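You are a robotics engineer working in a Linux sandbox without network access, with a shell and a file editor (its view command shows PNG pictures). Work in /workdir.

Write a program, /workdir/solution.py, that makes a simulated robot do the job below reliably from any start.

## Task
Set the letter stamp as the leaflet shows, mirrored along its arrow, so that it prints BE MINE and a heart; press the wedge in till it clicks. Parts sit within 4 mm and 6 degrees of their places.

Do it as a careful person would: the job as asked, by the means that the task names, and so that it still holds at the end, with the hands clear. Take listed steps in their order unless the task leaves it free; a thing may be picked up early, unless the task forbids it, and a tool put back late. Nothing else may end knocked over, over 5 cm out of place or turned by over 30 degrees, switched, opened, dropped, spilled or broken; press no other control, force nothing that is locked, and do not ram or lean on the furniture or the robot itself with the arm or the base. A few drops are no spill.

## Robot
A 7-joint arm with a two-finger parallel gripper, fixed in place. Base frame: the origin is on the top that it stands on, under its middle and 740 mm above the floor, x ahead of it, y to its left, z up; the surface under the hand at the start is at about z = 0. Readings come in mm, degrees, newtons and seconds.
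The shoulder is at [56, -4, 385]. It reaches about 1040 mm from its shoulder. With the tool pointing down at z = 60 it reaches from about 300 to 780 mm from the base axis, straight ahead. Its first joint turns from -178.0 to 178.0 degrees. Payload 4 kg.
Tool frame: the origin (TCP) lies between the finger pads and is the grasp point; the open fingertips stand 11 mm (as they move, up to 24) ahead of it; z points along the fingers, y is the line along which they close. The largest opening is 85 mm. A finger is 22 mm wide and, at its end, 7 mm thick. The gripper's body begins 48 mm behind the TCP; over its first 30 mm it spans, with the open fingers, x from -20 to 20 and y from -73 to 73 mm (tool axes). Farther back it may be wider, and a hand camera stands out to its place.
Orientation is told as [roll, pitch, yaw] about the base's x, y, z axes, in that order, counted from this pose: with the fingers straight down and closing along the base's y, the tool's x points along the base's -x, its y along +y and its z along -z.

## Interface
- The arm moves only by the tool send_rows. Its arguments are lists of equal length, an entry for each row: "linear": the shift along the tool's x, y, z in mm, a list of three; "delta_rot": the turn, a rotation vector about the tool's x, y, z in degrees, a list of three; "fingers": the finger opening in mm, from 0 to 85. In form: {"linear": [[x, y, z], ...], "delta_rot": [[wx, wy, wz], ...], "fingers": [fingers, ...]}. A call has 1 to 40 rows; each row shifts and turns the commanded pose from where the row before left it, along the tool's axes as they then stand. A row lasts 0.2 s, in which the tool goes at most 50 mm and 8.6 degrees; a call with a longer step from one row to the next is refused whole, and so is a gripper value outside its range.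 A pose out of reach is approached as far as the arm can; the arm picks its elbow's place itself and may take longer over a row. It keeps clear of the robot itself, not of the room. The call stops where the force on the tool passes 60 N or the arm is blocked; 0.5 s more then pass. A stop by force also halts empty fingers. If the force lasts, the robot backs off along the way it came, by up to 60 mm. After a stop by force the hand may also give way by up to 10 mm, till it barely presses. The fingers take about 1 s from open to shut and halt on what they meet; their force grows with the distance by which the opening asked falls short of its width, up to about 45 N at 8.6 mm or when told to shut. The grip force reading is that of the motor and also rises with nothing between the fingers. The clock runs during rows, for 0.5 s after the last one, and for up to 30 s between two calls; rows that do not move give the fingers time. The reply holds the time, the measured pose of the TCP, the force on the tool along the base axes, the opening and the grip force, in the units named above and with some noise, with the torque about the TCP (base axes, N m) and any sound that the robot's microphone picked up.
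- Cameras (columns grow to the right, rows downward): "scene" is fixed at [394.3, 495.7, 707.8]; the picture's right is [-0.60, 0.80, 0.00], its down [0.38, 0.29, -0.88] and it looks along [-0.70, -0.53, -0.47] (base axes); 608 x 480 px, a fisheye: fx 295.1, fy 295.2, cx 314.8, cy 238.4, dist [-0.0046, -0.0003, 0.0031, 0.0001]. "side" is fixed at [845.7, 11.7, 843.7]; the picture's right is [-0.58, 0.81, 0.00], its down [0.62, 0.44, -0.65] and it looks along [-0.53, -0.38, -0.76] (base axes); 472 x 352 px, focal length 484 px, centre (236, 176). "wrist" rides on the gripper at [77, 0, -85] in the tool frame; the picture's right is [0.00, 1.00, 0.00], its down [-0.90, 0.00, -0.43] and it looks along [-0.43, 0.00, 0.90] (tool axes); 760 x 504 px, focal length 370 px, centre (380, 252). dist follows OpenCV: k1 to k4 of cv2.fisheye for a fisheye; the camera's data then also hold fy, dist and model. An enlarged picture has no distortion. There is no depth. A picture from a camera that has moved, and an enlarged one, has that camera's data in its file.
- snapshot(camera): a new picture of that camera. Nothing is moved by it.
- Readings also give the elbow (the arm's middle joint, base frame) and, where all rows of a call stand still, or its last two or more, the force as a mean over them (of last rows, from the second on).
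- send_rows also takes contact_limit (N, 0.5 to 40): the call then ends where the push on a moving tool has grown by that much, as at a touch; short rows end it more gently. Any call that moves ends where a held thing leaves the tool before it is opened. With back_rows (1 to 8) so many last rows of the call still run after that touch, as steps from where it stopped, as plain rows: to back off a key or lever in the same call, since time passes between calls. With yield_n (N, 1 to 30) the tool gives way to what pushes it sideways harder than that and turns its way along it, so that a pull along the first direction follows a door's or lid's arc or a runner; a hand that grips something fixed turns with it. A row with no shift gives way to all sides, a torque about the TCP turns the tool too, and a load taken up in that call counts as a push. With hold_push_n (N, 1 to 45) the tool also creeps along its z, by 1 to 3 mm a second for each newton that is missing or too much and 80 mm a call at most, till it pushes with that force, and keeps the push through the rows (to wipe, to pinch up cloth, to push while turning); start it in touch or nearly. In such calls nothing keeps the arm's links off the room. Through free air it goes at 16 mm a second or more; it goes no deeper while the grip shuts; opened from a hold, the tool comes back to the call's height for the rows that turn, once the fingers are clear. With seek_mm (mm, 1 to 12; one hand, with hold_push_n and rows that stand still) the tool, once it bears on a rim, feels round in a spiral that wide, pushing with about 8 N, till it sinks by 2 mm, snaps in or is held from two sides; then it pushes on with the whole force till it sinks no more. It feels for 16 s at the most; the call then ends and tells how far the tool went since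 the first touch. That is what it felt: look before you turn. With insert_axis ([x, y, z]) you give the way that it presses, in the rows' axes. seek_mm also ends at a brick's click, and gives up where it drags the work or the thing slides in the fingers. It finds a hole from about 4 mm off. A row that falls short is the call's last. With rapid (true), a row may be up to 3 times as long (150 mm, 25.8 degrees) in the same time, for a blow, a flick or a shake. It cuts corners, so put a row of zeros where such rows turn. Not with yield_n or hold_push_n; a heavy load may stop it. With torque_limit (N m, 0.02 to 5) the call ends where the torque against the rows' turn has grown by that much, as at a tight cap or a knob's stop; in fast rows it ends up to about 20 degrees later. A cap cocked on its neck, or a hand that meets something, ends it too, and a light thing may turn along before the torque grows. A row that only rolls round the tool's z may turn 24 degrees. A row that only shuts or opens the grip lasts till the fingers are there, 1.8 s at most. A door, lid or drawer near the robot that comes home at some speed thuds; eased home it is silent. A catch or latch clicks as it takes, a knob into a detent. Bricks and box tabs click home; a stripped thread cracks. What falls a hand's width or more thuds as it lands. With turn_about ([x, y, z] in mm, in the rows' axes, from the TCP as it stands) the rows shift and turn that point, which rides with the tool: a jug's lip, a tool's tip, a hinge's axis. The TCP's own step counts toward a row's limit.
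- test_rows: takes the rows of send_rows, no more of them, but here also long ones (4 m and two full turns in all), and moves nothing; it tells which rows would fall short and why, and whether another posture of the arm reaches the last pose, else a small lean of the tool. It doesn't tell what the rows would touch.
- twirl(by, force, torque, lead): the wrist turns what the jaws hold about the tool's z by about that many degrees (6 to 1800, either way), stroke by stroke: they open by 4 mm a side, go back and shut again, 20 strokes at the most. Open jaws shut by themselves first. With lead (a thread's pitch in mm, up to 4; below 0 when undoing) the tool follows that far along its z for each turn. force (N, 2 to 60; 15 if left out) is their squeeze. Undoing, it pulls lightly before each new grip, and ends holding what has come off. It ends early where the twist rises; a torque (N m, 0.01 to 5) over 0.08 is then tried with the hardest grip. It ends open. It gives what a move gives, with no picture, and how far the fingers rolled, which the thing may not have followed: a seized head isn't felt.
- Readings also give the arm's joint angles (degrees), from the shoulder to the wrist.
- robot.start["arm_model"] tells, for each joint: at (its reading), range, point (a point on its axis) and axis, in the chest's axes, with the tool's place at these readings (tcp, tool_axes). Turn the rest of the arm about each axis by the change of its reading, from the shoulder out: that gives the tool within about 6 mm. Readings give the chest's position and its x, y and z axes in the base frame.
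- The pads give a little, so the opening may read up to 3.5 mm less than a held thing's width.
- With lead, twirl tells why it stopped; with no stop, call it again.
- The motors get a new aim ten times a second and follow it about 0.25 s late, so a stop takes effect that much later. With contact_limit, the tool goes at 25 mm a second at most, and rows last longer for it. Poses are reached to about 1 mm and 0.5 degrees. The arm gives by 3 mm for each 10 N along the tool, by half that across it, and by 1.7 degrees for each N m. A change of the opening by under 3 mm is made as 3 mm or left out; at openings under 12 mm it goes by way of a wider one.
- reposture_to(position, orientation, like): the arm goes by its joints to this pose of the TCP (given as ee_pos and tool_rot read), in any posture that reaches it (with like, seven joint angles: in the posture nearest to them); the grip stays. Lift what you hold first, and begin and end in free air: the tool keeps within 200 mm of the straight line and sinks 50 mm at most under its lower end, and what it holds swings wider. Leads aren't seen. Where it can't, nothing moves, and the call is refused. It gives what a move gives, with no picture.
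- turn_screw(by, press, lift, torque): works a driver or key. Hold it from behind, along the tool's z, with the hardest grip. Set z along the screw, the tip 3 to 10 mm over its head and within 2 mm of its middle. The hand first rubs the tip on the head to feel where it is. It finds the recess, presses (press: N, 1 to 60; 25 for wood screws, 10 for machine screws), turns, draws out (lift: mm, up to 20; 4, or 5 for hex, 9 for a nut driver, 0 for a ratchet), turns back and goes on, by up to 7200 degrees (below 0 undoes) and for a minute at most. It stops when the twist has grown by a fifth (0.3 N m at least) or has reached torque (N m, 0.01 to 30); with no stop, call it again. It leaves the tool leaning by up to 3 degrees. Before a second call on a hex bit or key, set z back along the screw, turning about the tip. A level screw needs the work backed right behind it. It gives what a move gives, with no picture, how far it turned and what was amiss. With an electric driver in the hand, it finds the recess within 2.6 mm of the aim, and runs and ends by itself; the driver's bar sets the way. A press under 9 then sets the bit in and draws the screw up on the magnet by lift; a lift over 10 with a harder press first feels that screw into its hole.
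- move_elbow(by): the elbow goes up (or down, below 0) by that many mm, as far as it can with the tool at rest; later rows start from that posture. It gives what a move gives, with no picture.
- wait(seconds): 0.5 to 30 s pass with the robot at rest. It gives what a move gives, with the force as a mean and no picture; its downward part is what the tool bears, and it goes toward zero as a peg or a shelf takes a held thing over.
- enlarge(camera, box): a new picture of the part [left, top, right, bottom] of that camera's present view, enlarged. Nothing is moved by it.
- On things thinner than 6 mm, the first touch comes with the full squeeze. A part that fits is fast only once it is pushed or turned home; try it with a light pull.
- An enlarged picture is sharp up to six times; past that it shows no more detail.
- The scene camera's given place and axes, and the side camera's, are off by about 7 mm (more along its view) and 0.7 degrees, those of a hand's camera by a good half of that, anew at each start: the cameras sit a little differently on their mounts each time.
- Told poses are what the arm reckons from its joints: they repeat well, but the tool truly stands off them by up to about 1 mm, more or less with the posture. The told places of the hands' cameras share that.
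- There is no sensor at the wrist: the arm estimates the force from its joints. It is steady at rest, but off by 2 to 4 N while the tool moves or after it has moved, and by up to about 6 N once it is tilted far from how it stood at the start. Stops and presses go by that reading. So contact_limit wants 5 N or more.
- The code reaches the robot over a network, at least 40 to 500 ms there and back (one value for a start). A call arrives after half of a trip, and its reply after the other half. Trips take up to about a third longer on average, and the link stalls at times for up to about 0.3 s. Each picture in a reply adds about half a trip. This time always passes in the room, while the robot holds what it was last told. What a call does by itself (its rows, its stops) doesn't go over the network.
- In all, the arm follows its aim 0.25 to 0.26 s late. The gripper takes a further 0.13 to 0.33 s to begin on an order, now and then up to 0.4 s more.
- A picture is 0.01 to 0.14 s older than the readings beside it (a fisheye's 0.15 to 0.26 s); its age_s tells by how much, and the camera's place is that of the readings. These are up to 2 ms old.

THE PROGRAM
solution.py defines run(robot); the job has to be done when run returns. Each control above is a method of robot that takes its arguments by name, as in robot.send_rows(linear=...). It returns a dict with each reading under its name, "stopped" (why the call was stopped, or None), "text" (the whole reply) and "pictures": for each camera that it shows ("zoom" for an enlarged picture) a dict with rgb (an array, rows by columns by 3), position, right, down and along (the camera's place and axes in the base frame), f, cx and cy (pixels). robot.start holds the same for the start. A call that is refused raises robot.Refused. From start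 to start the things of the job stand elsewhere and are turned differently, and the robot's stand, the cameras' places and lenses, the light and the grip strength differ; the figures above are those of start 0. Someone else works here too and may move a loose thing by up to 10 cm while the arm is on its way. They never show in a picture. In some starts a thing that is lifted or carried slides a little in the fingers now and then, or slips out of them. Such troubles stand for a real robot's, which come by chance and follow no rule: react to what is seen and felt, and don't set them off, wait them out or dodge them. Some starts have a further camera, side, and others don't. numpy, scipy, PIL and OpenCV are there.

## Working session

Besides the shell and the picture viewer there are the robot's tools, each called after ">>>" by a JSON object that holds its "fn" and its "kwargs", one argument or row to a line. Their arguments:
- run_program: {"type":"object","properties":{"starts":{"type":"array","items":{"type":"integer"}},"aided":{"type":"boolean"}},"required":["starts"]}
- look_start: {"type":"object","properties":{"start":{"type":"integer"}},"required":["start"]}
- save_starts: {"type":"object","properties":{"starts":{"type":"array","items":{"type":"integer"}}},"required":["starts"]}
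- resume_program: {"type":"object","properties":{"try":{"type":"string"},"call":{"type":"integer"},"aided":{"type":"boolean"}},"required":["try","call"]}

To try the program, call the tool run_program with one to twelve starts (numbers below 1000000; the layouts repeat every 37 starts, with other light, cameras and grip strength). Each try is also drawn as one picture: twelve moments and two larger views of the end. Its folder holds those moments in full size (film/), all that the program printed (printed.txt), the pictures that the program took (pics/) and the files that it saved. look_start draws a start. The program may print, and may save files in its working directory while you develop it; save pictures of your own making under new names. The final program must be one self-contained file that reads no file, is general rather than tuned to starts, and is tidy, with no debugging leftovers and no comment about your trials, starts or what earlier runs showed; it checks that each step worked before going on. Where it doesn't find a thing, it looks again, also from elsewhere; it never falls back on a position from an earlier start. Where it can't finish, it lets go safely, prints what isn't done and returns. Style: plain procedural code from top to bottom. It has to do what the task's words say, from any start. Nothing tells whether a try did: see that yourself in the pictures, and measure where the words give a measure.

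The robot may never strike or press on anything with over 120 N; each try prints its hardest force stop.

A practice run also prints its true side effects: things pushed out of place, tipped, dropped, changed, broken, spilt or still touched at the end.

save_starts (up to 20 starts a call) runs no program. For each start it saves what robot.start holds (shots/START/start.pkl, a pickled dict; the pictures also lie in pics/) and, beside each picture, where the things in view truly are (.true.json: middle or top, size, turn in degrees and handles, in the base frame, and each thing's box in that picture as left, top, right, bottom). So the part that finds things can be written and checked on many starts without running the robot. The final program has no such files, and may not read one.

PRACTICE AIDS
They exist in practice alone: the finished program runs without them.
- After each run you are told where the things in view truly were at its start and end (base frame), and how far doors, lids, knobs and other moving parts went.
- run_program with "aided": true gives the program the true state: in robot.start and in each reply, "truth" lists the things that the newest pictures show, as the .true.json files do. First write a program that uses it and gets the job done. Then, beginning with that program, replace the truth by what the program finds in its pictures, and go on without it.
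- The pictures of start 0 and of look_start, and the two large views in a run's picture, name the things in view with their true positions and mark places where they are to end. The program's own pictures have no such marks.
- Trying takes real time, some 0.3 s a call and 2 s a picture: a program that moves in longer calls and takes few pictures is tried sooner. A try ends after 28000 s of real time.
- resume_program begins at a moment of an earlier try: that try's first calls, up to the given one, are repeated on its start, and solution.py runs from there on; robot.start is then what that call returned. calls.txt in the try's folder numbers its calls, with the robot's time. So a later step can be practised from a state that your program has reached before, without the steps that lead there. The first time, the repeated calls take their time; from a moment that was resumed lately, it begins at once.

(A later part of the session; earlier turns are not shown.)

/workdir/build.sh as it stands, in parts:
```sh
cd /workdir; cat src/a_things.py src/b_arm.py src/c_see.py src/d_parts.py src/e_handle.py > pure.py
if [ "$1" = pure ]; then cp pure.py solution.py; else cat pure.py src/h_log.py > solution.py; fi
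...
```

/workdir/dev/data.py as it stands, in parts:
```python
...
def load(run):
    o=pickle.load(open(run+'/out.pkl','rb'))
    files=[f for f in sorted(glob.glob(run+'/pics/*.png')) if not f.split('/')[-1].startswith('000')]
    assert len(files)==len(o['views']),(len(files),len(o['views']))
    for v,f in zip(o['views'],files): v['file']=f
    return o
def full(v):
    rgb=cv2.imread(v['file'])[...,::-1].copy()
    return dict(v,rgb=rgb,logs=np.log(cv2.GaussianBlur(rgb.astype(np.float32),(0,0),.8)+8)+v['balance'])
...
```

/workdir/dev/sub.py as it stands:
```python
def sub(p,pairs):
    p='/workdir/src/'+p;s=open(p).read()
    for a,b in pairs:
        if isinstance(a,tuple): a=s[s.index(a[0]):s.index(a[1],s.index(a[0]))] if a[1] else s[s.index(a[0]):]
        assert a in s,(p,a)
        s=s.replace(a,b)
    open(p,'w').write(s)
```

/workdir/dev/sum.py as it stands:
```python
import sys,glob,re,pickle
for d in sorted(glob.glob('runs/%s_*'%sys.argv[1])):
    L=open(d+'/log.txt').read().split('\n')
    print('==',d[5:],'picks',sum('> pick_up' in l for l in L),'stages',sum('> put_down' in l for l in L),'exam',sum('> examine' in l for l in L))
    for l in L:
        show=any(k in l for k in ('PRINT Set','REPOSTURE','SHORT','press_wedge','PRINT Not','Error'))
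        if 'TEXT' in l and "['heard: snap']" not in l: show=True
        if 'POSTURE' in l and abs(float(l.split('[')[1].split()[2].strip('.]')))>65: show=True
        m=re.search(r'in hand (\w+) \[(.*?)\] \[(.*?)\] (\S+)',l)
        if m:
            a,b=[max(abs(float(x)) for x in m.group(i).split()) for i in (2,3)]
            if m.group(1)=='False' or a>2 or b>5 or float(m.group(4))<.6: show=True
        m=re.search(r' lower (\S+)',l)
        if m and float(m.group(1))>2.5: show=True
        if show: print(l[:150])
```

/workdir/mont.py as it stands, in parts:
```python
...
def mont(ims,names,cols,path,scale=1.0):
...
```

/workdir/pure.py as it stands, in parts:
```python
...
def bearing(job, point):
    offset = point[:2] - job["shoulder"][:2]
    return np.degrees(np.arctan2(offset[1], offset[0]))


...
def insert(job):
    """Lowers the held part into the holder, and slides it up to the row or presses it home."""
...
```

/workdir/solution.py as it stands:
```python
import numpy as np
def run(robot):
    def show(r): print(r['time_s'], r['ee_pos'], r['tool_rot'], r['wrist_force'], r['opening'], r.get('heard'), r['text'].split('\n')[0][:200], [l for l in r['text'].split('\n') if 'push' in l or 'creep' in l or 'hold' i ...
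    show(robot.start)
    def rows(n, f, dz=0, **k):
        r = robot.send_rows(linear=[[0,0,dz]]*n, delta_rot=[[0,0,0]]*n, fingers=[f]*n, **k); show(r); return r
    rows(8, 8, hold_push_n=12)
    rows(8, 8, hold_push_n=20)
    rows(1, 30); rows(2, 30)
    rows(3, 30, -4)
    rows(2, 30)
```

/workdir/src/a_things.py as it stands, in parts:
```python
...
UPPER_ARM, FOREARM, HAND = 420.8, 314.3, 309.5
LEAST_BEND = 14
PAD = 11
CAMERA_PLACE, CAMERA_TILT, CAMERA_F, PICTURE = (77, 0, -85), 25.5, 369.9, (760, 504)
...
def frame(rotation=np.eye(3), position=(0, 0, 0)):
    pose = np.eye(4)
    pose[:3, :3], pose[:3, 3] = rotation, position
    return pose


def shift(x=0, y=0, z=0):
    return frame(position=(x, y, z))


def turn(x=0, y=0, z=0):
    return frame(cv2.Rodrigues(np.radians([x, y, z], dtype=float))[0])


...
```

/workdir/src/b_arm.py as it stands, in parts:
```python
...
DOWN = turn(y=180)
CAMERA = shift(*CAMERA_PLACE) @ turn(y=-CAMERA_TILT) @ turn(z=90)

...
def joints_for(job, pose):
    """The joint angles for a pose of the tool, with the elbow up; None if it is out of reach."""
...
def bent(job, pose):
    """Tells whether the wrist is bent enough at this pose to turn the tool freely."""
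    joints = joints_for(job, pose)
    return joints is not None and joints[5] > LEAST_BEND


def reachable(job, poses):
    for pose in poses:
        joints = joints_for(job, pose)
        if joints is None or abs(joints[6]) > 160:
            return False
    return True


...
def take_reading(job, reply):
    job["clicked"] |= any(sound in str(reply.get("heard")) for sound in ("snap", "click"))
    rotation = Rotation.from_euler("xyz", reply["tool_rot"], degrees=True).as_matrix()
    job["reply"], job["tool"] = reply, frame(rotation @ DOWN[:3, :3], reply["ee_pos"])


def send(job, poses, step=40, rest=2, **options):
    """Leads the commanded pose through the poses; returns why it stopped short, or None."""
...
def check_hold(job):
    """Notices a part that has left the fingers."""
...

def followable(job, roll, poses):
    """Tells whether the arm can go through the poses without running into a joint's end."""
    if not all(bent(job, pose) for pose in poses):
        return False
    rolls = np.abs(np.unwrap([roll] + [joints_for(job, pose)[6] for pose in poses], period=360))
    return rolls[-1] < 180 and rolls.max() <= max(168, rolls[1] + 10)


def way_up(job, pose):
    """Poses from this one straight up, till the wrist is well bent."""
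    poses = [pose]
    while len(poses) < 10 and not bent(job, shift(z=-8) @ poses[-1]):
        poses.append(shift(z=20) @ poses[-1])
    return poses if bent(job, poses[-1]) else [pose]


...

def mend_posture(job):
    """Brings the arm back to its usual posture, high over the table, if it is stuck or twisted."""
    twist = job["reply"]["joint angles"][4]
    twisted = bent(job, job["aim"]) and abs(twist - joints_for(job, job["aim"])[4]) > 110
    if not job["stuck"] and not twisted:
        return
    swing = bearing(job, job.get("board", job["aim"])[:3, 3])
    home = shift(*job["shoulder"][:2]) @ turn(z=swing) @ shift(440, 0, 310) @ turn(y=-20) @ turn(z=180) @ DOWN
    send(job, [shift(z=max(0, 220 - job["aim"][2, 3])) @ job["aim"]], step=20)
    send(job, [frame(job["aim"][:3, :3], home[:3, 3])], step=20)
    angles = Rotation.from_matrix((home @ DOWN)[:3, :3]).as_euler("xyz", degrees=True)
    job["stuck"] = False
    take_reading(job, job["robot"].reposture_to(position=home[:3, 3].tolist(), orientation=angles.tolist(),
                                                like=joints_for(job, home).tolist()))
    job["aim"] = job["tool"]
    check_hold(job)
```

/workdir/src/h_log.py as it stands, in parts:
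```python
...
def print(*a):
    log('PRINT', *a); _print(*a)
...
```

```bash
cd /workdir && grep -v -E "fit_level|strange_spots \[\]|track_holder|LOOP|POSTURE| lower [01]\.|in hand True|staging_plan plan|! " runs/021_start10/log.txt | awk '$1>355 && $1<800' | cut -c1-125 | head -40; echo; grep -c "> examine" runs/021_start10/log.txt;  grep -v -E "fit_level|strange_spots \[\]|track_holder|LOOP|POSTURE| lower [01]\.|in hand True|staging_plan plan|! " runs/021_start10/log.txt | awk '$1>1270 && $1<1790' | cut -c1-125 | head -40; python3 dev/sum.py 021 | grep -v -E "PRINT|STOP|SHORT|TEXT|REPOST"
```

```text
 357.0 #282   STOP stopped in row 4: the held thing left the tool; the  [1.0, 2.1, 0.3] 17.6
 358.3 #282  PRINT Setback: the M slipped out of the fingers
 358.3 #282  > look_round  [-51.8  96.8  -0. ]
 363.9 #287   strange_spots [[-49.8  96.3  15. ]]
 363.9 #287   > examine  [-49.8  96.3  15. ]
 370.6 #293    recognise [M@[-52.7  96.8  19.6] y-17.5 t0.4 f0.82 c1975 m2.37 | M@[-52.7  96.9  19.6] y162.5 t0.3 f0.65 c1622
 370.6 #293  > pick_up  M@[-52.7  96.8  20. ] y-17.5 t0.0 plan w30 o46 stage False
 388.9 #307  > insert 
 406.2 #322  > pick_up  I@[-130.3 -138.9   20. ] y94.4 t0.0 plan w30 o46 stage False
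 429.7 #340  > insert 
 449.7 #356  > pick_up  N@[-308.6  121.5   20. ] y-7.4 t0.0 plan w30 o46 stage [-20.2 -96.8  20. ] y52.6 t0.0
 471.4 #372  > put_down  [-20.2 -96.8  20. ] y52.6 t0.0
 493.7 #387   > examine  [-20.2 -96.8  18. ] []
 501.9 #394    recognise [N@[-20.2 -97.   20.3] y53.0 t1.1 f0.78 c1541 m2.28 | N@[-20.2 -97.   20.2] y-126.9 t1.5 f0.72 c1489
 501.9 #394  > pick_up  N@[-20.2 -97.   20. ] y53.0 t0.0 plan w30 o46 stage False
 521.0 #409  > insert 
 538.7 #424  > pick_up  E@[306.7 -99.5  20. ] y126.8 t0.0 plan w30 o46 stage False
 562.1 #442  > insert 
 587.8 #461  > pick_up  heart@[315.8 124.7  20. ] y116.3 t0.0 plan w30 o46 stage False
 611.0 #478  > insert 
 622.0 #488   STOP stopped in row 9: the force on the tool changed by a [1.2, 3.1, 1.3] 30.1
 657.3 #518  > pick_up  heart@[-61.8  -0.2  26. ] y0.0 t0.0 plan w30 o46 stage [ -2.1 -96.8  20. ] y0.0 t0.0
 682.5 #536  > put_down  [ -2.1 -96.8  20. ] y0.0 t0.0
 699.9 #549   > examine  [ -2.1 -96.8  18. ] []
 705.1 #555    recognise [heart@[ -2.4 -97.   20.4] y-0.4 t1.0 f0.76 c1788 m2.28 | heart@[ -2.4 -97.   20.4] y-0.4 t1.0 f0.76
 705.1 #555  > pick_up  E@[-38.7   0.2  26. ] y0.4 t0.0 plan w30 o46 stage [ 69.9 -96.8  20. ] y0.4 t0.0
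 725.8 #570  > put_down  [ 69.9 -96.8  20. ] y0.4 t0.0
 735.6 #577   lower 2.1 [-0.2, 2.6, 2.7] None
 743.3 #583   > examine  [ 69.9 -96.8  18. ] []
 748.5 #589    recognise [E@[ 69.7 -97.4  20. ] y0.6 t1.7 f0.81 c1175 m2.22 | E@[ 69.6 -97.4  19.8] y-179.4 t1.5 f0.60 c1051 
 748.5 #589  > pick_up  N@[-17.7  -0.1  26. ] y-0.1 t0.0 plan w30 o46 stage [88.  93.2 20. ] y-0.1 t0.0
 768.6 #604  > put_down  [88.  93.2 20. ] y-0.1 t0.0
 778.6 #611   lower 2.0 [0.6, 1.7, 2.0] None
 786.0 #617   > examine  [88.  93.2 18. ] []
 791.2 #623    recognise [N@[87.  93.  20.3] y0.1 t0.7 f0.79 c1561 m2.35 | N@[87.  93.  20.3] y-179.8 t0.2 f0.70 c1529 m2.23]
 791.2 #623  > pick_up  I@[-0.4 -0.3 26. ] y1.1 t0.0 plan w30 o46 stage [160.   -1.8  20. ] y1.1 t0.0
 798.6 #628  PRINT Setback: the I is no longer where it was
 798.6 #628  > look_round  [-0.4 -0.3 26. ]

32
1275.0 #956  PRINT Setback: the I has slid in the fingers
1275.0 #956  > put_aside 
1275.0 #956   > put_down  [ 70.1 -96.8  13.5] y-98.6 t90.0
1293.0 #966    lower 2.6 [1.5, -0.5, 7.7] None
1300.8 #972    > examine  [ 70.1 -96.8  18. ] []
1312.7 #982     recognise [I@[ 76.  -85.3  14. ] y66.8 t85.2 f0.68 c703 m2.10 | I@[ 76.  -85.3  13.9] y-110.5 t85.2 f0.67 c70
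1318.6 #986     recognise [I@[ 76.1 -85.3  14. ] y-121.2 t87.3 f0.69 c765 m2.17 | I@[ 76.  -85.6  13.4] y-120.0 t87.2 f0.69 c
1318.6 #986  > pick_up  I@[ 76.1 -85.3  14. ] y-121.2 t87.3 plan w30 o46 stage [ 88.1 -96.8  13.5] y81.4 t90.0
1341.9 #1002  > put_down  [ 88.1 -96.8  13.5] y81.4 t90.0
1366.6 #1019   > examine  [ 88.1 -96.8  18. ] []
1375.1 #1027    recognise [I@[ 90.1 -94.8  13.7] y41.6 t90.3 f0.90 c634 m2.34 | I@[ 90.1 -94.8  13.6] y-140.1 t90.4 f0.90 c63
1392.8 #1037    recognise [I@[ 88.7 -96.1  13.8] y31.6 t91.1 f0.81 c655 m2.27 | I@[ 88.7 -96.1  13.8] y-150.7 t90.7 f0.81 c65
1392.8 #1037  > pick_up  I@[ 88.7 -96.1  13.5] y-98.6 t90.0 plan w30 o40 stage [ 88.1 -96.8  20. ] y-139.2 t0.0
1418.9 #1055  > put_down  [ 88.1 -96.8  20. ] y-139.2 t0.0
1436.3 #1065   lower 3.2 [0.6, 0.9, 6.3] None
1443.9 #1071   > examine  [ 88.1 -96.8  18. ] []
1453.5 #1078    recognise [I@[ 87.8 -97.7  20.1] y41.3 t1.3 f0.81 c788 m2.32 | I@[ 87.8 -97.7  20.1] y-138.7 t1.1 f0.81 c785 
1453.5 #1078  > pick_up  I@[ 87.8 -97.7  20. ] y41.3 t0.0 plan w30 o46 stage False
1474.7 #1094  > insert 
1491.1 #1108  > pick_up  N@[87.  92.7 20. ] y0.0 t0.0 plan w30 o46 stage False
1509.9 #1123  > insert 
1525.9 #1137  > pick_up  E@[16.7 93.2 20. ] y1.7 t0.0 plan w30 o46 stage False
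1544.6 #1152  > insert 
1560.2 #1166  > pick_up  heart@[ -2.5 -97.1  20. ] y-0.5 t0.0 plan w30 o46 stage False
1576.2 #1179  > insert 
1602.9 #1209  > pick_up  wedge@[-197.9 -143.7   13.1] y102.8 t104.5 plan w20 o30 stage [-20.5 -96.9  14. ] y-19.6 t90.0
1625.0 #1225  > put_down  [-20.5 -96.9  14. ] y-19.6 t90.0
1643.0 #1237   > examine  [-20.5 -96.9  18. ] []
1649.1 #1244    recognise [wedge@[-19.8 -95.2  14.1] y19.9 t89.7 f0.77 c436 m2.20 | wedge@[-19.7 -95.1  14. ] y-133.8 t89.8 f
1649.1 #1244  > pick_up  wedge@[-19.8 -95.2  14. ] y160.4 t90.0 plan w20 o36 stage [ -2.5 -97.   19. ] y50.6 t0.0
1671.5 #1260  > put_down  [ -2.5 -97.   19. ] y50.6 t0.0
1693.5 #1276   > examine  [ -2.5 -97.   18. ] []
1701.2 #1283    recognise [wedge@[ -2.2 -96.9  19.2] y51.4 t0.2 f0.83 c327 m2.26 | wedge@[ -2.2 -96.9  19.1] y-128.6 t0.2 f0.
1701.2 #1283  > pick_up  wedge@[ -2.2 -96.9  19. ] y51.4 t0.0 plan w20 o36 stage False
1722.0 #1299  > insert 
1722.0 #1300   STOP stopped in row 4: the held thing left the tool; the  [-0.7, 2.4, -1.6] 9.0
1723.6 #1300  PRINT Setback: the wedge slipped out of the fingers
1723.6 #1300  > look_round  [-38.2 -52.8  -0. ]
1729.0 #1305   strange_spots [[-18.4 -75.9  15. ]]
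1729.0 #1305   > examine  [-18.4 -75.9  15. ]
== 021_start10 picks 34 stages 15 exam 32
 436.2 #346   in hand True [0.2 0.1 0. ] [ 0.   5.1 -0. ] 0.59 30.1
1010.9 #754   in hand True [-0.2 -0.   3.4] [-0.   1.3 -0. ] 0.80 30.1
1062.6 #793   in hand True [ 0.   0.  -0.8] [-0.1 -1.  -0. ] 0.23 30.1
1145.8 #859   in hand True [-0.2 -0.  -0.1] [ 0.1 -0.5 -0.1] 0.40 30.1
1275.0 #956   in hand True [ 0.2  0.  10.7] [ 0.1 48.6 -0.1] 0.75 30.1
1285.6 #962    in hand True [-0.2 -0.   0. ] [ 0.   0.6 -0. ] 0.41 30.1
1293.0 #966    lower 2.6 [1.5, -0.5, 7.7] None
1428.8 #1061   in hand True [0.4 0.2 0.8] [ 0.  -8.2 -0. ] 0.70 30.1
1436.3 #1065   lower 3.2 [0.6, 0.9, 6.3] None
1477.6 #1098   in hand True [0.1 0.1 0.4] [-0.  -1.2  0. ] 0.50 30.1
1630.4 #1229   in hand True [-0.7  0.   3.9] [ 0.   4.9 -0. ] 0.25 18.2
== 021_start16 picks 14 stages 5 exam 16
== 021_start21 picks 13 stages 3 exam 15
== 021_start31 picks 16 stages 5 exam 18
 683.0 #458   in hand True [-1.3  0.   0.7] [ 0.  -3.4 -0. ] 0.18 30.0
== 021_start32 picks 18 stages 8 exam 27
 791.5 #590    POSTURE [  57.   83.   88.   76.   98.  -89. -176.]
 792.9 #591  POSTURE [  57.   82.  100.   74.   96. -102. -175.]
 794.5 #592  POSTURE [  58.   63.  105.   97.  119. -100. -148.]
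== 021_start36 picks 0 stages 0 exam 11
  36.4 #26    POSTURE [-104.  -31.  -83.  125.  -34.   64.   -0.]
  40.2 #27    POSTURE [-113.  -10. -111.  125.  -13.   52.  -29.]
  42.4 #28    POSTURE [-118.  -19. -118.  118.  -20.   55.  -28.]
  43.6 #29    POSTURE [-146.  -12. -154.  118.   -6.   51.  -44.]
  45.7 #30    POSTURE [-146.  -12. -154.  118.   -6.   51.  -44.]
  46.9 #32    POSTURE [-136.  -42. -146.   72.  -23.   73.  -58.]
  49.8 #33    POSTURE [-150.  -39. -172.   72.   -5.   69.  -71.]
  51.7 #34    POSTURE [-150.  -39. -172.   72.   -5.   69.  -71.]
  52.8 #36   POSTURE [-148.  -37. -142.  117.  -38.   38.  -92.]
  58.6 #37   POSTURE [-160.  -34. -159.  118.  -22.   32. -107.]
  60.3 #38   POSTURE [-160.  -35. -156.  120.  -28.   30. -106.]
  61.2 #39   POSTURE [-167.  -34. -166.  120.  -17.   28. -116.]
  62.6 #40   POSTURE [-167.  -34. -166.  120.  -17.   28. -116.]
  63.7 #42   POSTURE [-167.  -27. -159.  136.  -29.   20.  -30.]
  68.6 #43   POSTURE [-167.  -27. -159.  136.  -29.   20.  -30.]
  69.6 #44   POSTURE [-168.  -31. -161.  137.  -36.   17.  -24.]
  71.0 #46   POSTURE [-147.  -45. -142.  109.  -41.   41.  -34.]
  73.6 #47   POSTURE [-163.  -40. -167.  110.  -16.   32.  -56.]
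  75.6 #48   POSTURE [-163.  -40. -167.  110.  -16.   32.  -56.]
  76.7 #50   POSTURE [-163.  -33. -158.  125.  -27.   26.   31.]
  80.1 #51   POSTURE [-172.  -32. -169.  125.  -14.   24.   18.]
  81.6 #52   POSTURE [-172.  -32. -169.  125.  -14.   24.   18.]
  82.8 #54   POSTURE [-171.  -40. -160.  110.  -23.   34.   99.]
  86.0 #55   POSTURE [-171.  -40. -160.  110.  -23.   34.   99.]
  87.1 #56   POSTURE [-171.  -40. -160.  110.  -23.   34.   99.]
  88.2 #58   POSTURE [-149.  -30. -142.  136.  -44.   26.  117.]
  90.5 #59   POSTURE [-168.  -27. -168.  136.  -16.   19.   88.]
  92.6 #60   POSTURE [-170.  -30. -170.  137.  -23.   14.   94.]
  93.9 #62   POSTURE [-164.  -35. -157.  120.  -27.   30.  167.]
  97.3 #63   POSTURE [-171.  -34. -167.  120.  -16.   28.  156.]
  98.8 #64   POSTURE [-171.  -34. -167.  120.  -16.   28.  156.]
 100.0 #66    POSTURE [-175.  -44. -162.  110.  -25.   29.  170.]
 107.5 #67    POSTURE [-175.  -44. -162.  110.  -25.   29.  170.]
 108.5 #68    POSTURE [-175.  -44. -162.  110.  -25.   29.  170.]
== 021_start4 picks 13 stages 4 exam 17
 483.7 #372   lower 2.8 [-0.5, -0.5, 7.4] None
== 021_start8 picks 39 stages 27 exam 44
 270.9 #211   in hand True [ 0.3  0.  -0.6] [ 0.   5.1 -0. ] 0.28 30.0
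 824.3 #623   in hand True [ 0.6  0.3 -1.2] [ 0.  -5.7 -0. ] 0.73 30.0
1088.7 #830   in hand True [-1.7  0.   2.2] [-0. -0.  0.] 0.69 30.0
1918.5 #1473   in hand True [0.3 0.3 3.8] [-0.1 -1.3  0.1] 0.66 30.0
```

```bash
cd /workdir && awk '$1>625 && $1<658' runs/021_start10/log.txt | cut -c1-130; echo; grep -v -E "strange_spots \[\]|track_holder|LOOP|POSTURE| lower [01]\.|in hand True|staging_plan plan|! " runs/021_start10/log.txt | awk '$1>790 && $1<900' | cut -c1-150 | head -30; echo ==36;  head -30 runs/021_start36/log.txt | cut -c1-150; echo ...; tail -12 runs/021_start36/log.txt | cut -c1-150; ls runs/021_start36; echo ==32; awk '$1>694 && $1<830' runs/021_start32/log.txt | cut -c1-170
```

```text
 630.8 #494   fit_level heart [-61.7  -0.1  26. ] y-0.1 t0.0 0.90
 630.8 #494   fit_level heart [-61.5  -0.2  26. ] y-179.9 t0.0 0.44
 630.8 #494  LOOP
 636.1 #499  fit_level B [78.9 -0.4 26. ] y0.0 t0.0 0.80
 636.1 #499  fit_level B [77.7 -0.4 26. ] y179.5 t0.0 0.53
 636.1 #500  fit_level E [56.1 -0.4 26. ] y0.3 t0.0 0.44
 636.1 #500  fit_level E [58.  -0.3 26. ] y-179.8 t0.0 0.49
 652.7 #509  fit_level E [56.5 -0.6 26. ] y0.4 t0.0 0.40
 652.7 #509  fit_level E [58.6 -0.6 26. ] y-178.9 t0.0 0.55
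 652.7 #510  fit_level spacer [43.2 -0.4 24. ] y0.1 t0.0 0.59
 652.7 #510  fit_level spacer [43.2 -0.4 24. ] y-179.9 t0.0 0.59
 652.7 #511  fit_level M [20.7 -0.5 26. ] y0.1 t0.0 0.73
 652.7 #511  fit_level M [20.7 -0.6 26. ] y180.0 t0.0 0.54
 652.7 #512  fit_level I [-0.4 -0.3 26. ] y1.1 t0.0 0.67
 652.7 #512  fit_level I [-0.3 -0.3 26. ] y-179.9 t0.0 0.64
 657.3 #516  fit_level N [-17.7  -0.1  26. ] y-0.1 t0.0 0.77
 657.3 #516  fit_level N [-17.8  -0.1  26. ] y-179.9 t0.0 0.71
 657.3 #517  fit_level E [-38.7   0.2  26. ] y0.4 t0.0 0.82
 657.3 #517  fit_level E [-38.4   0.3  26. ] y179.9 t0.0 0.58
 657.3 #518  fit_level heart [-61.8  -0.2  26. ] y0.0 t0.0 0.82
 657.3 #518  fit_level heart [-61.7  -0.2  26. ] y180.0 t0.0 0.55
 657.3 #518  LOOP
 657.3 #518  staging_plan plan w30 o46 stage [ -2.1 -96.8  20. ] y0.0 t0.0
 657.3 #518  > pick_up  heart@[-61.8  -0.2  26. ] y0.0 t0.0 plan w30 o46 stage [ -2.1 -96.8  20. ] y0.0 t0.0

 791.2 #623    recognise [N@[87.  93.  20.3] y0.1 t0.7 f0.79 c1561 m2.35 | N@[87.  93.  20.3] y-179.8 t0.2 f0.70 c1529 m2.23]
 791.2 #623  > pick_up  I@[-0.4 -0.3 26. ] y1.1 t0.0 plan w30 o46 stage [160.   -1.8  20. ] y1.1 t0.0
 798.6 #628   fit_level I [-0.9 -0.5 26. ] y-0.0 t0.0 0.32
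 798.6 #628  PRINT Setback: the I is no longer where it was
 798.6 #628  > look_round  [-0.4 -0.3 26. ]
 804.3 #633   strange_spots [[-16.    0.2  15. ]]
 804.3 #633   > examine  [-16.    0.2  15. ]
 811.0 #639    recognise [I@[-18.4  -0.4  20.8] y43.2 t88.9 f0.59 c623 m1.98 | I@[-17.9  -0.5  20.5] y99.2 t89.0 f0.47 c655 m1.92 | I@[-17.5  -0.1  20
 814.9 #642    recognise [I@[-17.9  -0.   20.2] y-114.0 t90.2 f0.62 c663 m2.07 | I@[-17.9  -0.   20.2] y-134.5 t90.4 f0.62 c663 m2.07 | I@[-18.3  -0.3
 814.9 #642  > pick_up  M@[20.7 -0.5 26. ] y0.1 t0.0 plan w30 o46 stage [160.   -1.8  20. ] y0.1 t0.0
 830.5 #652   fit_level M [20.6 -0.3 26. ] y0.0 t0.0 0.87
 830.5 #653   strange_spots [[-34.  140.2  15. ]]
 843.1 #661  > put_down  [160.   -1.8  20. ] y0.1 t0.0
 860.6 #674   > examine  [160.   -1.8  18. ] []
 867.2 #680    recognise [M@[160.4  -1.6  20.4] y0.3 t0.4 f0.82 c1938 m2.34 | M@[160.4  -1.6  20.4] y-179.7 t0.6 f0.66 c1638 m1.94]
 867.2 #680  > pick_up  I@[-17.9  -0.   19.5] y60.2 t90.0 plan w24 o40 stage [-74.1 -96.7  13.5] y60.2 t90.0
 886.0 #690   fit_level I [-18.8   0.2  19.5] y59.5 t90.0 0.68
 899.8 #700  > put_down  [-74.1 -96.7  13.5] y60.2 t90.0
==36
   0.0 #0  LOOP
   0.0 #0  > start_afresh 
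   0.0 #1   POSTURE [-32.  40. -58.  85.  34.  74. 151.]
   1.2 #3   POSTURE [-37.  18. -58. 113.  18.  58. 116.]
   3.8 #4   elbow [-37.  18. -58. 113.  18.  58. 116.] [-31.  15. -48. 113.  14.  57. 121.] [0.4 0.4 0.1]
   3.8 #4   POSTURE [-31.  15. -48. 113.  14.  57. 121.]
   5.2 #5   POSTURE [-31.  15. -48. 113.  14.  57. 121.]
   6.4 #6   > overview 
  36.4 #26    POSTURE [-104.  -31.  -83.  125.  -34.   64.   -0.]
  40.2 #27    elbow [-104.  -31.  -83.  125.  -34.   64.   -0.] [-113.  -10. -111.  125.  -13.   52.  -29.] [-0.2 -0.1 -0.4]
  40.2 #27    POSTURE [-113.  -10. -111.  125.  -13.   52.  -29.]
  42.4 #28    POSTURE [-118.  -19. -118.  118.  -20.   55.  -28.]
  43.6 #29    elbow [-118.  -19. -118.  118.  -20.   55.  -28.] [-146.  -12. -154.  118.   -6.   51.  -44.] [-0.4 -0.2  0.2]
  43.6 #29    POSTURE [-146.  -12. -154.  118.   -6.   51.  -44.]
  45.7 #30    POSTURE [-146.  -12. -154.  118.   -6.   51.  -44.]
  46.9 #32    POSTURE [-136.  -42. -146.   72.  -23.   73.  -58.]
  49.8 #33    elbow [-136.  -42. -146.   72.  -23.   73.  -58.] [-150.  -39. -172.   72.   -5.   69.  -71.] [-0.2 -0.4  0.4]
  49.8 #33    POSTURE [-150.  -39. -172.   72.   -5.   69.  -71.]
  51.7 #34    POSTURE [-150.  -39. -172.   72.   -5.   69.  -71.]
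  52.8 #36   POSTURE [-148.  -37. -142.  117.  -38.   38.  -92.]
  58.6 #37   elbow [-148.  -37. -142.  117.  -38.   38.  -92.] [-160.  -34. -159.  118.  -22.   32. -107.] [ 0.2  0.4 -0.2]
  58.6 #37   POSTURE [-160.  -34. -159.  118.  -22.   32. -107.]
  60.3 #38   POSTURE [-160.  -35. -156.  120.  -28.   30. -106.]
  61.2 #39   elbow [-160.  -35. -156.  120.  -28.   30. -106.] [-167.  -34. -166.  120.  -17.   28. -116.] [ 0.5 -0.2  0.1]
  61.2 #39   POSTURE [-167.  -34. -166.  120.  -17.   28. -116.]
  62.6 #40   POSTURE [-167.  -34. -166.  120.  -17.   28. -116.]
  63.7 #41   fit_holder 0.78
  63.7 #42   POSTURE [-167.  -27. -159.  136.  -29.   20.  -30.]
  68.6 #43   elbow [-167.  -27. -159.  136.  -29.   20.  -30.] [-167.  -27. -159.  136.  -29.   20.  -30.] [-0.1  0.5 -0.3]
  68.6 #43   POSTURE [-167.  -27. -159.  136.  -29.   20.  -30.]
...
 109.7 #69    ! examine there is no place to look from
 109.7 #69   > examine  [-172.1 -117.4   15. ]
 109.7 #69    ! examine there is no place to look from
 109.7 #69   > examine  [ 124.1 -153.9   15. ]
 109.7 #69    ! examine there is no place to look from
 109.7 #69   > examine  [243.8 -97.2  15. ]
 109.7 #69    ! examine there is no place to look from
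 109.7 #69   > examine  [-318.8   11.9   15. ]
 109.7 #69    ! examine there is no place to look from
 109.7 #69   > examine  [-335.2   87.8   15. ]
 109.7 #69    ! examine there is no place to look from
 109.7 #69  LOOP
log.txt
pics
printed.txt
solution.py
==32
 694.4 #527  > put_down  [-92.1 -95.5  14. ] y-39.5 t90.0
 694.4 #528   STOP stopped in row 6: the held thing left the tool; the  [-0.5, 0.0, -0.8] 7.2
 696.0 #528   ! put_down the wedge slipped out of the fingers
 696.0 #528  PRINT Setback: the wedge slipped out of the fingers
 696.0 #528  LOOP
 696.0 #528  > look_round  [-213.5  -32.5    0. ]
 703.3 #534   strange_spots [[-260.2    1.2   15. ]]
 703.3 #534   > examine  [-260.2    1.2   15. ]
 723.6 #547    recognise [wedge@[-260.7    1.7   14.8] y57.4 t89.8 f0.78 c457 m2.25 | wedge@[-260.7    1.7   14.8] y-121.6 t89.8 f0.78 c457 m2.25 | wedge@[-260.4    0.7  
 723.6 #547  LOOP
 723.6 #547  staging_plan plan w20 o36 stage [-92.1 -95.5  19. ] y94.7 t0.0
 723.6 #547  > pick_up  wedge@[-260.7    1.7   14. ] y-39.5 t90.0 plan w20 o36 stage [-92.1 -95.5  19. ] y94.7 t0.0
 741.8 #556   fit_level wedge [-260.8    1.6   14. ] y-48.7 t90.0 0.92
 741.8 #557   strange_spots []
 748.9 #561   lower 0.7 [-0.4, -1.0, -0.3] None
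 755.3 #566  > put_down  [-92.1 -95.5  19. ] y94.7 t0.0
 755.3 #567   POSTURE [ 39.  74.  52.  54. 124. -78. -19.]
 758.4 #568   POSTURE [ 28.  68.  18.  53. 156. -67. -32.]
 760.5 #569   POSTURE [ 10.  80.  12.  40. 138. -97. -36.]
 762.7 #570   POSTURE [ 10.  80.  12.  40. 138. -97. -36.]
 763.7 #571   in hand True [ 0.8  0.  -0.2] [-0.   0.7  0.1] 0.95 20.2
 763.7 #572   POSTURE [ 10.  80.  12.  40. 139. -96. -36.]
 765.1 #573   POSTURE [ 11.  80.  12.  41. 138. -96. -36.]
 766.3 #574   POSTURE [ 10.  80.  12.  40. 138. -96. -36.]
 767.5 #575   POSTURE [ 10.  85.  13.  38. 138. -94. -35.]
 770.9 #575   lower 1.7 [-0.9, -2.8, 2.8] None
 770.9 #576   POSTURE [ 10.  85.  13.  38. 138. -94. -35.]
 772.1 #577   POSTURE [ 10.  85.  13.  38. 138. -94. -35.]
 773.1 #578   POSTURE [ 10.  85.  13.  35. 138. -96. -36.]
 774.3 #579   POSTURE [   8.   86.   13.   27.  137. -102.  -39.]
 775.7 #580   POSTURE [   8.   86.   13.   27.  137. -102.  -39.]
 777.3 #581   POSTURE [   8.   86.   13.   27.  137. -102.  -39.]
 778.3 #581   > examine  [-92.1 -95.5  18. ] []
 778.3 #582    POSTURE [ 42.  58.  27.  76. 151. -53. -43.]
 780.5 #583    POSTURE [ 39.  57.  21.  76. 157. -51. -47.]
 781.6 #584    POSTURE [ 39.  57.  21.  76. 157. -51. -47.]
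 782.7 #586    POSTURE [  47.   61.   41.   76.  137.  -58. -108.]
 785.8 #587    POSTURE [  32.   56.   11.   76.  168.  -50. -128.]
 787.8 #588    POSTURE [  50.   66.   54.   76.  125.  -65. -175.]
 790.6 #589    elbow [  50.   66.   54.   76.  125.  -65. -175.] [  50.   66.   54.   76.  126.  -65. -175.] [ 0.1 -0.3 -0.4]
 790.6 #589    POSTURE [  50.   66.   54.   76.  126.  -65. -175.]
 791.5 #590    POSTURE [  57.   83.   88.   76.   98.  -89. -176.]
 791.5 #590    TEXT ['out of reach, approached as far as the arm can: row 2 (row 2: joint 7 at its end (1 is at the shoulder); short by 1.0 mm and 5.0 degrees)'] None
 792.9 #590    SHORT [18. 66.] [  57.   83.   88.   76.   98.  -89. -176.] time_s: 792.9 ee_pos: [593.2, 239.8, 107.4] tool_rot: [0.5, 0.1, 165.1] wrist_force: [-0.7, -0.
 792.9 #590    ! examine the arm fell short of its aim
 792.9 #590   ! put_down the arm fell short of its aim
 792.9 #590  PRINT Setback: the arm fell short of its aim
 792.9 #590  LOOP
 792.9 #591  POSTURE [  57.   82.  100.   74.   96. -102. -175.]
 792.9 #591  TEXT ['out of reach, approached as far as the arm can: row 5 (row 5: joint 7 at its end (1 is at the shoulder); short by 10.0 mm and 1.0 degrees)'] None
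 794.5 #591  SHORT [29.  1.] [  57.   82.  100.   74.   96. -102. -175.] time_s: 794.5 ee_pos: [591.7, 239.6, 191.4] tool_rot: [0.2, 0.1, 165.6] wrist_force: [0.8, -2.5, 
 794.5 #592  POSTURE [  58.   63.  105.   97.  119. -100. -148.]
 797.7 #593  REPOSTURE [  58.   63.  105.   97.  119. -100. -148.] [ 10.  12.  -2. 116.   1.  32.  -1.]
 807.0 #593  > look_round  [-92.1 -95.5  19. ]
 810.1 #596   strange_spots [[-90.1 -98.5  15. ]]
 810.1 #596   > examine  [-90.1 -98.5  15. ]
 822.8 #605    recognise [wedge@[-91.9 -96.1  18.8] y94.1 t0.1 f0.77 c307 m2.21 | wedge@[-93.3 -95.7  20.2] y91.7 t91.6 f0.43 c282 m1.74 | wedge@[-94.4 -96.2  21.9] y93.3
 822.8 #605  LOOP
 822.8 #605  staging_plan plan w20 o36 stage [-92.1 -95.5  19. ] y94.1 t0.0
 822.8 #605  > pick_up  wedge@[-91.9 -96.1  19. ] y94.1 t0.0 plan w20 o36 stage [-92.1 -95.5  19. ] y94.1 t0.0
```

```bash
cd /workdir && ls -l --time-style=full-iso runs/021_start3[126]/log.txt runs/021_start36/solution.py | cut -c30-; ls runs/021_start10/pics | sed -n 1,400p | awk 'NR%40==1'; cat mont.py; python3 - <<'EOF'
import pickle
o=pickle.load(open('/workdir/runs/021_start10/out.pkl','rb'))
print([(i,v['call']) for i,v in enumerate(o['views']) if 225<v['call']<275 or 495<v['call']<515])
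EOF
cat dev/data.py
```

```text
9 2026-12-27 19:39:03.648984499 +0000 runs/021_start31/log.txt
8 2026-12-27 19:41:23.964989628 +0000 runs/021_start32/log.txt
1 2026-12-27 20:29:19.005094708 +0000 runs/021_start36/log.txt
4 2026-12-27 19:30:00.239750016 +0000 runs/021_start36/solution.py
000_scene.json
076_zoom.json
1090_zoom.json
1207_zoom.json
1282_wrist.json
139_zoom.json
1505_wrist.json
1578_wrist.json
1639_wrist.json
1724_wrist.json
import cv2,numpy as np,pickle,sys
def mont(ims,names,cols,path,scale=1.0):
    I=[]
    for im,n in zip(ims,names):
        im=np.ascontiguousarray(im[...,::-1]) 
        if scale!=1: im=cv2.resize(im,None,fx=scale,fy=scale,interpolation=cv2.INTER_AREA)
        cv2.putText(im,str(n),(5,18),0,.6,(0,255,255),1,cv2.LINE_AA); I.append(im)
    h=max(i.shape[0] for i in I); w=max(i.shape[1] for i in I)
    I=[cv2.copyMakeBorder(i,0,h-i.shape[0],0,w-i.shape[1],0) for i in I]
    while len(I)%cols: I.append(I[0]*0)
    cv2.imwrite(path,np.vstack([np.hstack(I[i:i+cols]) for i in range(0,len(I),cols)]))
[(51, 227), (52, 228), (53, 238), (54, 243), (55, 244), (56, 256), (57, 257), (58, 267), (59, 272), (60, 273), (94, 499), (95, 500), (96, 509), (97, 510), (98, 511), (99, 512)]
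import pickle,glob,cv2,numpy as np
def load(run):
    o=pickle.load(open(run+'/out.pkl','rb'))
    files=[f for f in sorted(glob.glob(run+'/pics/*.png')) if not f.split('/')[-1].startswith('000')]
    assert len(files)==len(o['views']),(len(files),len(o['views']))
    for v,f in zip(o['views'],files): v['file']=f
    return o
def full(v):
    rgb=cv2.imread(v['file'])[...,::-1].copy()
    return dict(v,rgb=rgb,logs=np.log(cv2.GaussianBlur(rgb.astype(np.float32),(0,0),.8)+8)+v['balance'])
KIND={'letter b block':'B','letter e block':'E','letter m block':'M','letter i block':'I','letter n block':'N','letter l block':'L','letter o block':'O','heart block':'heart','dark spacer block':'spacer','yellow wedge':'wedge'}
```

```bash
cd /workdir && python3 - <<'EOF'
import sys;sys.path.insert(0,'dev')
from data import *; from mont import mont
o=load('runs/021_start10');V=o['views']
idx=[53,54,58,59,95,96]
mont([full(V[i])['rgb'] for i in idx],[(i,V[i]['call']) for i in idx],3,'/tmp/a.png',0.62)
EOF
grep -A14 "> pick_up  E" runs/021_start10/log.txt | head -16 | cut -c1-120
```

```text
 269.1 #209  > pick_up  E@[ 66.4 127.1  20. ] y-37.9 t0.0 plan w30 o46 stage False
 274.4 #214   fit_level E [ 66.  127.1  20. ] y-38.1 t0.0 0.81
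 274.4 #215   strange_spots [[166.1 164.4  15. ]]
 281.6 #219   lower 0.9 [1.1, 2.9, -0.9] None
 288.0 #224  > insert 
 290.8 #227   track_holder 0.96
 290.8 #228   in hand True [-0.   0.  -0.9] [-0.1 -2.4  0.2] 0.71 30.1
 297.2 #232   lower 1.0 [0.7, 0.5, 1.0] None
 297.2 #233   STOP stopped in row 5: the force on the tool changed by a [0.5, 2.4, 0.5] 30.1
 303.8 #238   fit_level E [56.7 -0.4 26. ] y-0.1 t0.0 0.79
 303.8 #238   fit_level E [58.4 -0.3 26. ] y-179.6 t0.0 0.52
 303.8 #238  LOOP
 303.8 #238  > pick_up  spacer@[ 186.8 -118.5   18. ] y-55.6 t0.0 plan w30 o46 stage False
 309.7 #243   fit_level spacer [ 186.6 -118.    18. ] y-55.9 t0.0 0.82
 309.7 #244   strange_spots []
--
```

View /tmp/a.png

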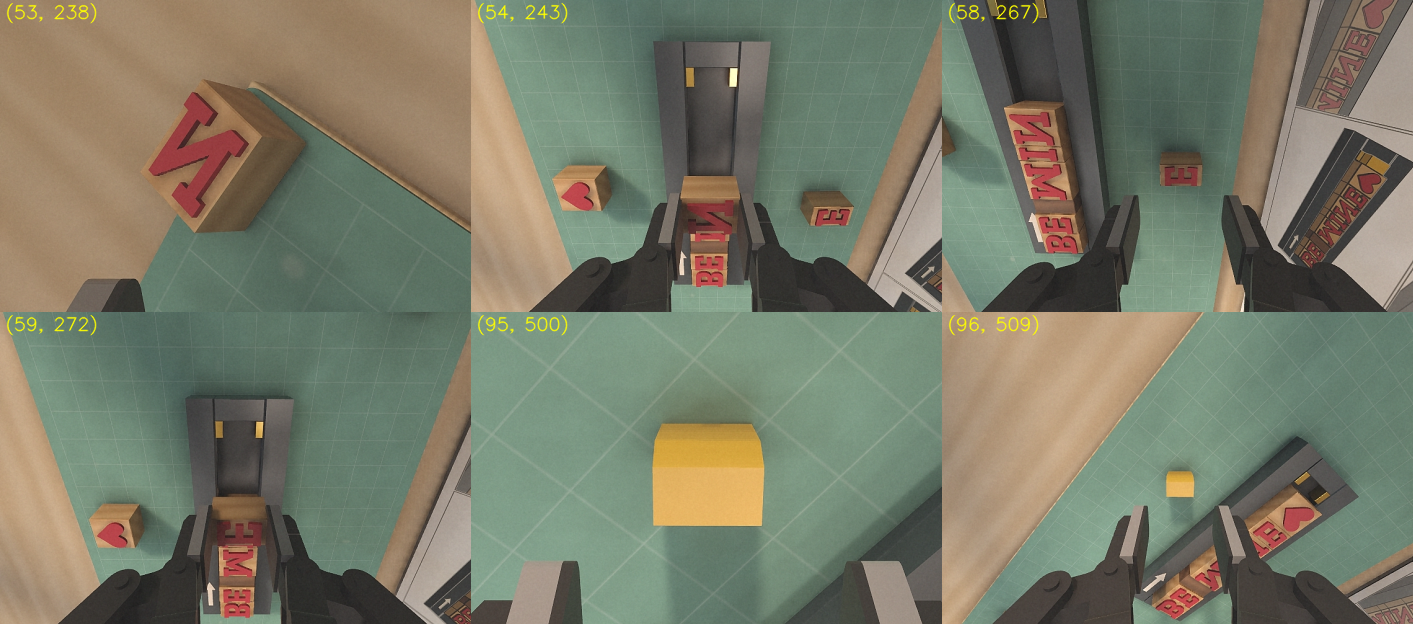

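```bash
cd /workdir && cat dev/sub.py && sed -i "s|files=\[f for f in sorted(glob.glob(run+'/pics/\*.png')) if|files=[f for f in sorted(glob.glob(run+'/pics/*.png'),key=lambda f:int(f.split('/')[-1].split('_')[0])) if|" dev/data.py && python3 - <<'EOF'
import sys;sys.path.insert(0,'dev')
from sub import sub
sub('b_arm.py',[
(('def followable(','def way_up('),'''def followable(job, roll, poses):
    """Tells whether the arm can go through the poses without a joint's end or a flip."""
    if not all(bent(job, pose) for pose in poses):
        return False
    joints = np.array([joints_for(job, pose) for pose in poses])
    rolls = np.abs(np.unwrap([roll, *joints[:, 6]], period=360))[1:]
    return (rolls[-1] < 180 and rolls.max() <= max(168, rolls[0] + 10)
            and joints[:, 1].min() > min(LEAST_LIFT, joints[0, 1] - 3))


'''),
(('def mend_posture(',None),'''def mend_posture(job):
    """Brings the arm back to its usual posture, high over the table, if it is stuck or twisted."""
    _, lift, swivel, _, twist, _, _ = job["reply"]["joint angles"]
    flipped = bent(job, job["aim"]) and abs(twist - joints_for(job, job["aim"])[4]) > 110
    if not (job["stuck"] or flipped or lift < 0 or abs(swivel) > 75):
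        return
    swing = bearing(job, job.get("board", job["aim"])[:3, 3])
    home = shift(*job["shoulder"][:2]) @ turn(z=swing) @ HOME
    send(job, [shift(z=max(0, 220 - job["aim"][2, 3])) @ job["aim"]], step=20)
    send(job, [frame(job["aim"][:3, :3], home[:3, 3])], step=20)
    angles = Rotation.from_matrix((home @ DOWN)[:3, :3]).as_euler("xyz", degrees=True)
    job["stuck"] = False
    take_reading(job, job["robot"].reposture_to(position=home[:3, 3].tolist(),
                                                orientation=angles.tolist(),
                                                like=joints_for(job, home).tolist()))
    job["aim"] = job["tool"]
    check_hold(job)
'''),
('CAMERA = shift(*CAMERA_PLACE)','HOME = shift(480, 0, 310) @ turn(y=-20) @ turn(z=180) @ DOWN\nCAMERA = shift(*CAMERA_PLACE)'),
('if joints is None or abs(joints[6]) > 160:','if joints is None or joints[1] < LEAST_LIFT or abs(joints[6]) > 160:'),
])
sub('a_things.py',[('LEAST_BEND = 14','LEAST_LIFT, LEAST_BEND = 8, 14')])
EOF
```

```text
def sub(p,pairs):
    p='/workdir/src/'+p;s=open(p).read()
    for a,b in pairs:
        if isinstance(a,tuple): a=s[s.index(a[0]):s.index(a[1],s.index(a[0]))] if a[1] else s[s.index(a[0]):]
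        assert a in s,(p,a)
        s=s.replace(a,b)
    open(p,'w').write(s)
```

```bash
cd /workdir && python3 - <<'EOF'
import pickle,glob,numpy as np
np.set_printoptions(suppress=True,linewidth=200)
for f in sorted(glob.glob('shots/*/start.pkl'),key=lambda f:int(f.split('/')[1])):
    s=pickle.load(open(f,'rb')); j=np.round(s['joint angles']).astype(int)
    print(f.split('/')[1],list(j[[1,2,4,6]]),int(np.hypot(*s['ee_pos'][:2])),int(s['ee_pos'][2]),end=' | ')
EOF
```

```text
0 [np.int64(30), np.int64(5), np.int64(-3), np.int64(-129)] 508 255 | 1 [np.int64(25), np.int64(-4), np.int64(2), np.int64(109)] 487 326 | 2 [np.int64(16), np.int64(-19), np.int64(6), np.int64(137)] 424 318 | 3 [np.int64(34), np.int64(-42), np.int64(25), np.int64(139)] 518 281 | 4 [np.int64(27), np.int64(-5), np.int64(2), np.int64(110)] 513 346 | 5 [np.int64(30), np.int64(-7), np.int64(4), np.int64(107)] 506 285 | 6 [np.int64(18), np.int64(-8), np.int64(3), np.int64(132)] 418 279 | 7 [np.int64(45), np.int64(-60), np.int64(41), np.int64(142)] 544 267 | 8 [np.int64(22), np.int64(51), np.int64(-18), np.int64(-148)] 478 354 | 9 [np.int64(30), np.int64(-8), np.int64(4), np.int64(129)] 542 316 | 10 [np.int64(29), np.int64(-18), np.int64(9), np.int64(140)] 547 356 | 11 [np.int64(24), np.int64(-7), np.int64(4), np.int64(110)] 457 282 | 12 [np.int64(20), np.int64(-7), np.int64(3), np.int64(127)] 462 325 | 13 [np.int64(40), np.int64(-19), np.int64(14), np.int64(142)] 599 267 | 14 [np.int64(37), np.int64(-47), np.int64(28), np.int64(137)] 546 313 | 15 [np.int64(26), np.int64(-9), np.int64(5), np.int64(126)] 465 259 | 16 [np.int64(22), np.int64(4), np.int64(-2), np.int64(-87)] 424 291 | 17 [np.int64(33), np.int64(-4), np.int64(2), np.int64(133)] 543 269 | 18 [np.int64(31), np.int64(-8), np.int64(4), np.int64(108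)] 528 316 | 19 [np.int64(21), np.int64(24), np.int64(-11), np.int64(-137)] 429 259 | 20 [np.int64(31), np.int64(-11), np.int64(6), np.int64(137)] 549 319 | 21 [np.int64(25), np.int64(-35), np.int64(16), np.int64(137)] 479 313 | 22 [np.int64(19), np.int64(-43), np.int64(14), np.int64(138)] 444 353 | 23 [np.int64(22), np.int64(-30), np.int64(13), np.int64(135)] 433 281 | 24 [np.int64(31), np.int64(-9), np.int64(5), np.int64(122)] 543 321 | 25 [np.int64(41), np.int64(-43), np.int64(28), np.int64(131)] 580 306 | 26 [np.int64(30), np.int64(30), np.int64(-16), np.int64(-141)] 543 317 | 27 [np.int64(19), np.int64(-3), np.int64(1), np.int64(119)] 459 355 | 28 [np.int64(35), np.int64(-7), np.int64(4), np.int64(110)] 543 274 | 29 [np.int64(36), np.int64(-8), np.int64(5), np.int64(115)] 543 253 | 30 [np.int64(32), np.int64(-36), np.int64(19), np.int64(139)] 543 345 | 31 [np.int64(37), np.int64(-55), np.int64(30), np.int64(146)] 543 344 | 32 [np.int64(31), np.int64(41), np.int64(-21), np.int64(-142)] 543 326 | 33 [np.int64(29), np.int64(38), np.int64(-18), np.int64(-140)] 543 356 | 34 [np.int64(24), np.int64(-12), np.int64(6), np.int64(136)] 465 265 | 35 [np.int64(21), np.int64(38), np.int64(-14), np.int64(-142)] 484 356 | 36 [np.int64(42), np.int64(-57), np.int64(36), np.int64(149)] 543 294 | 
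```

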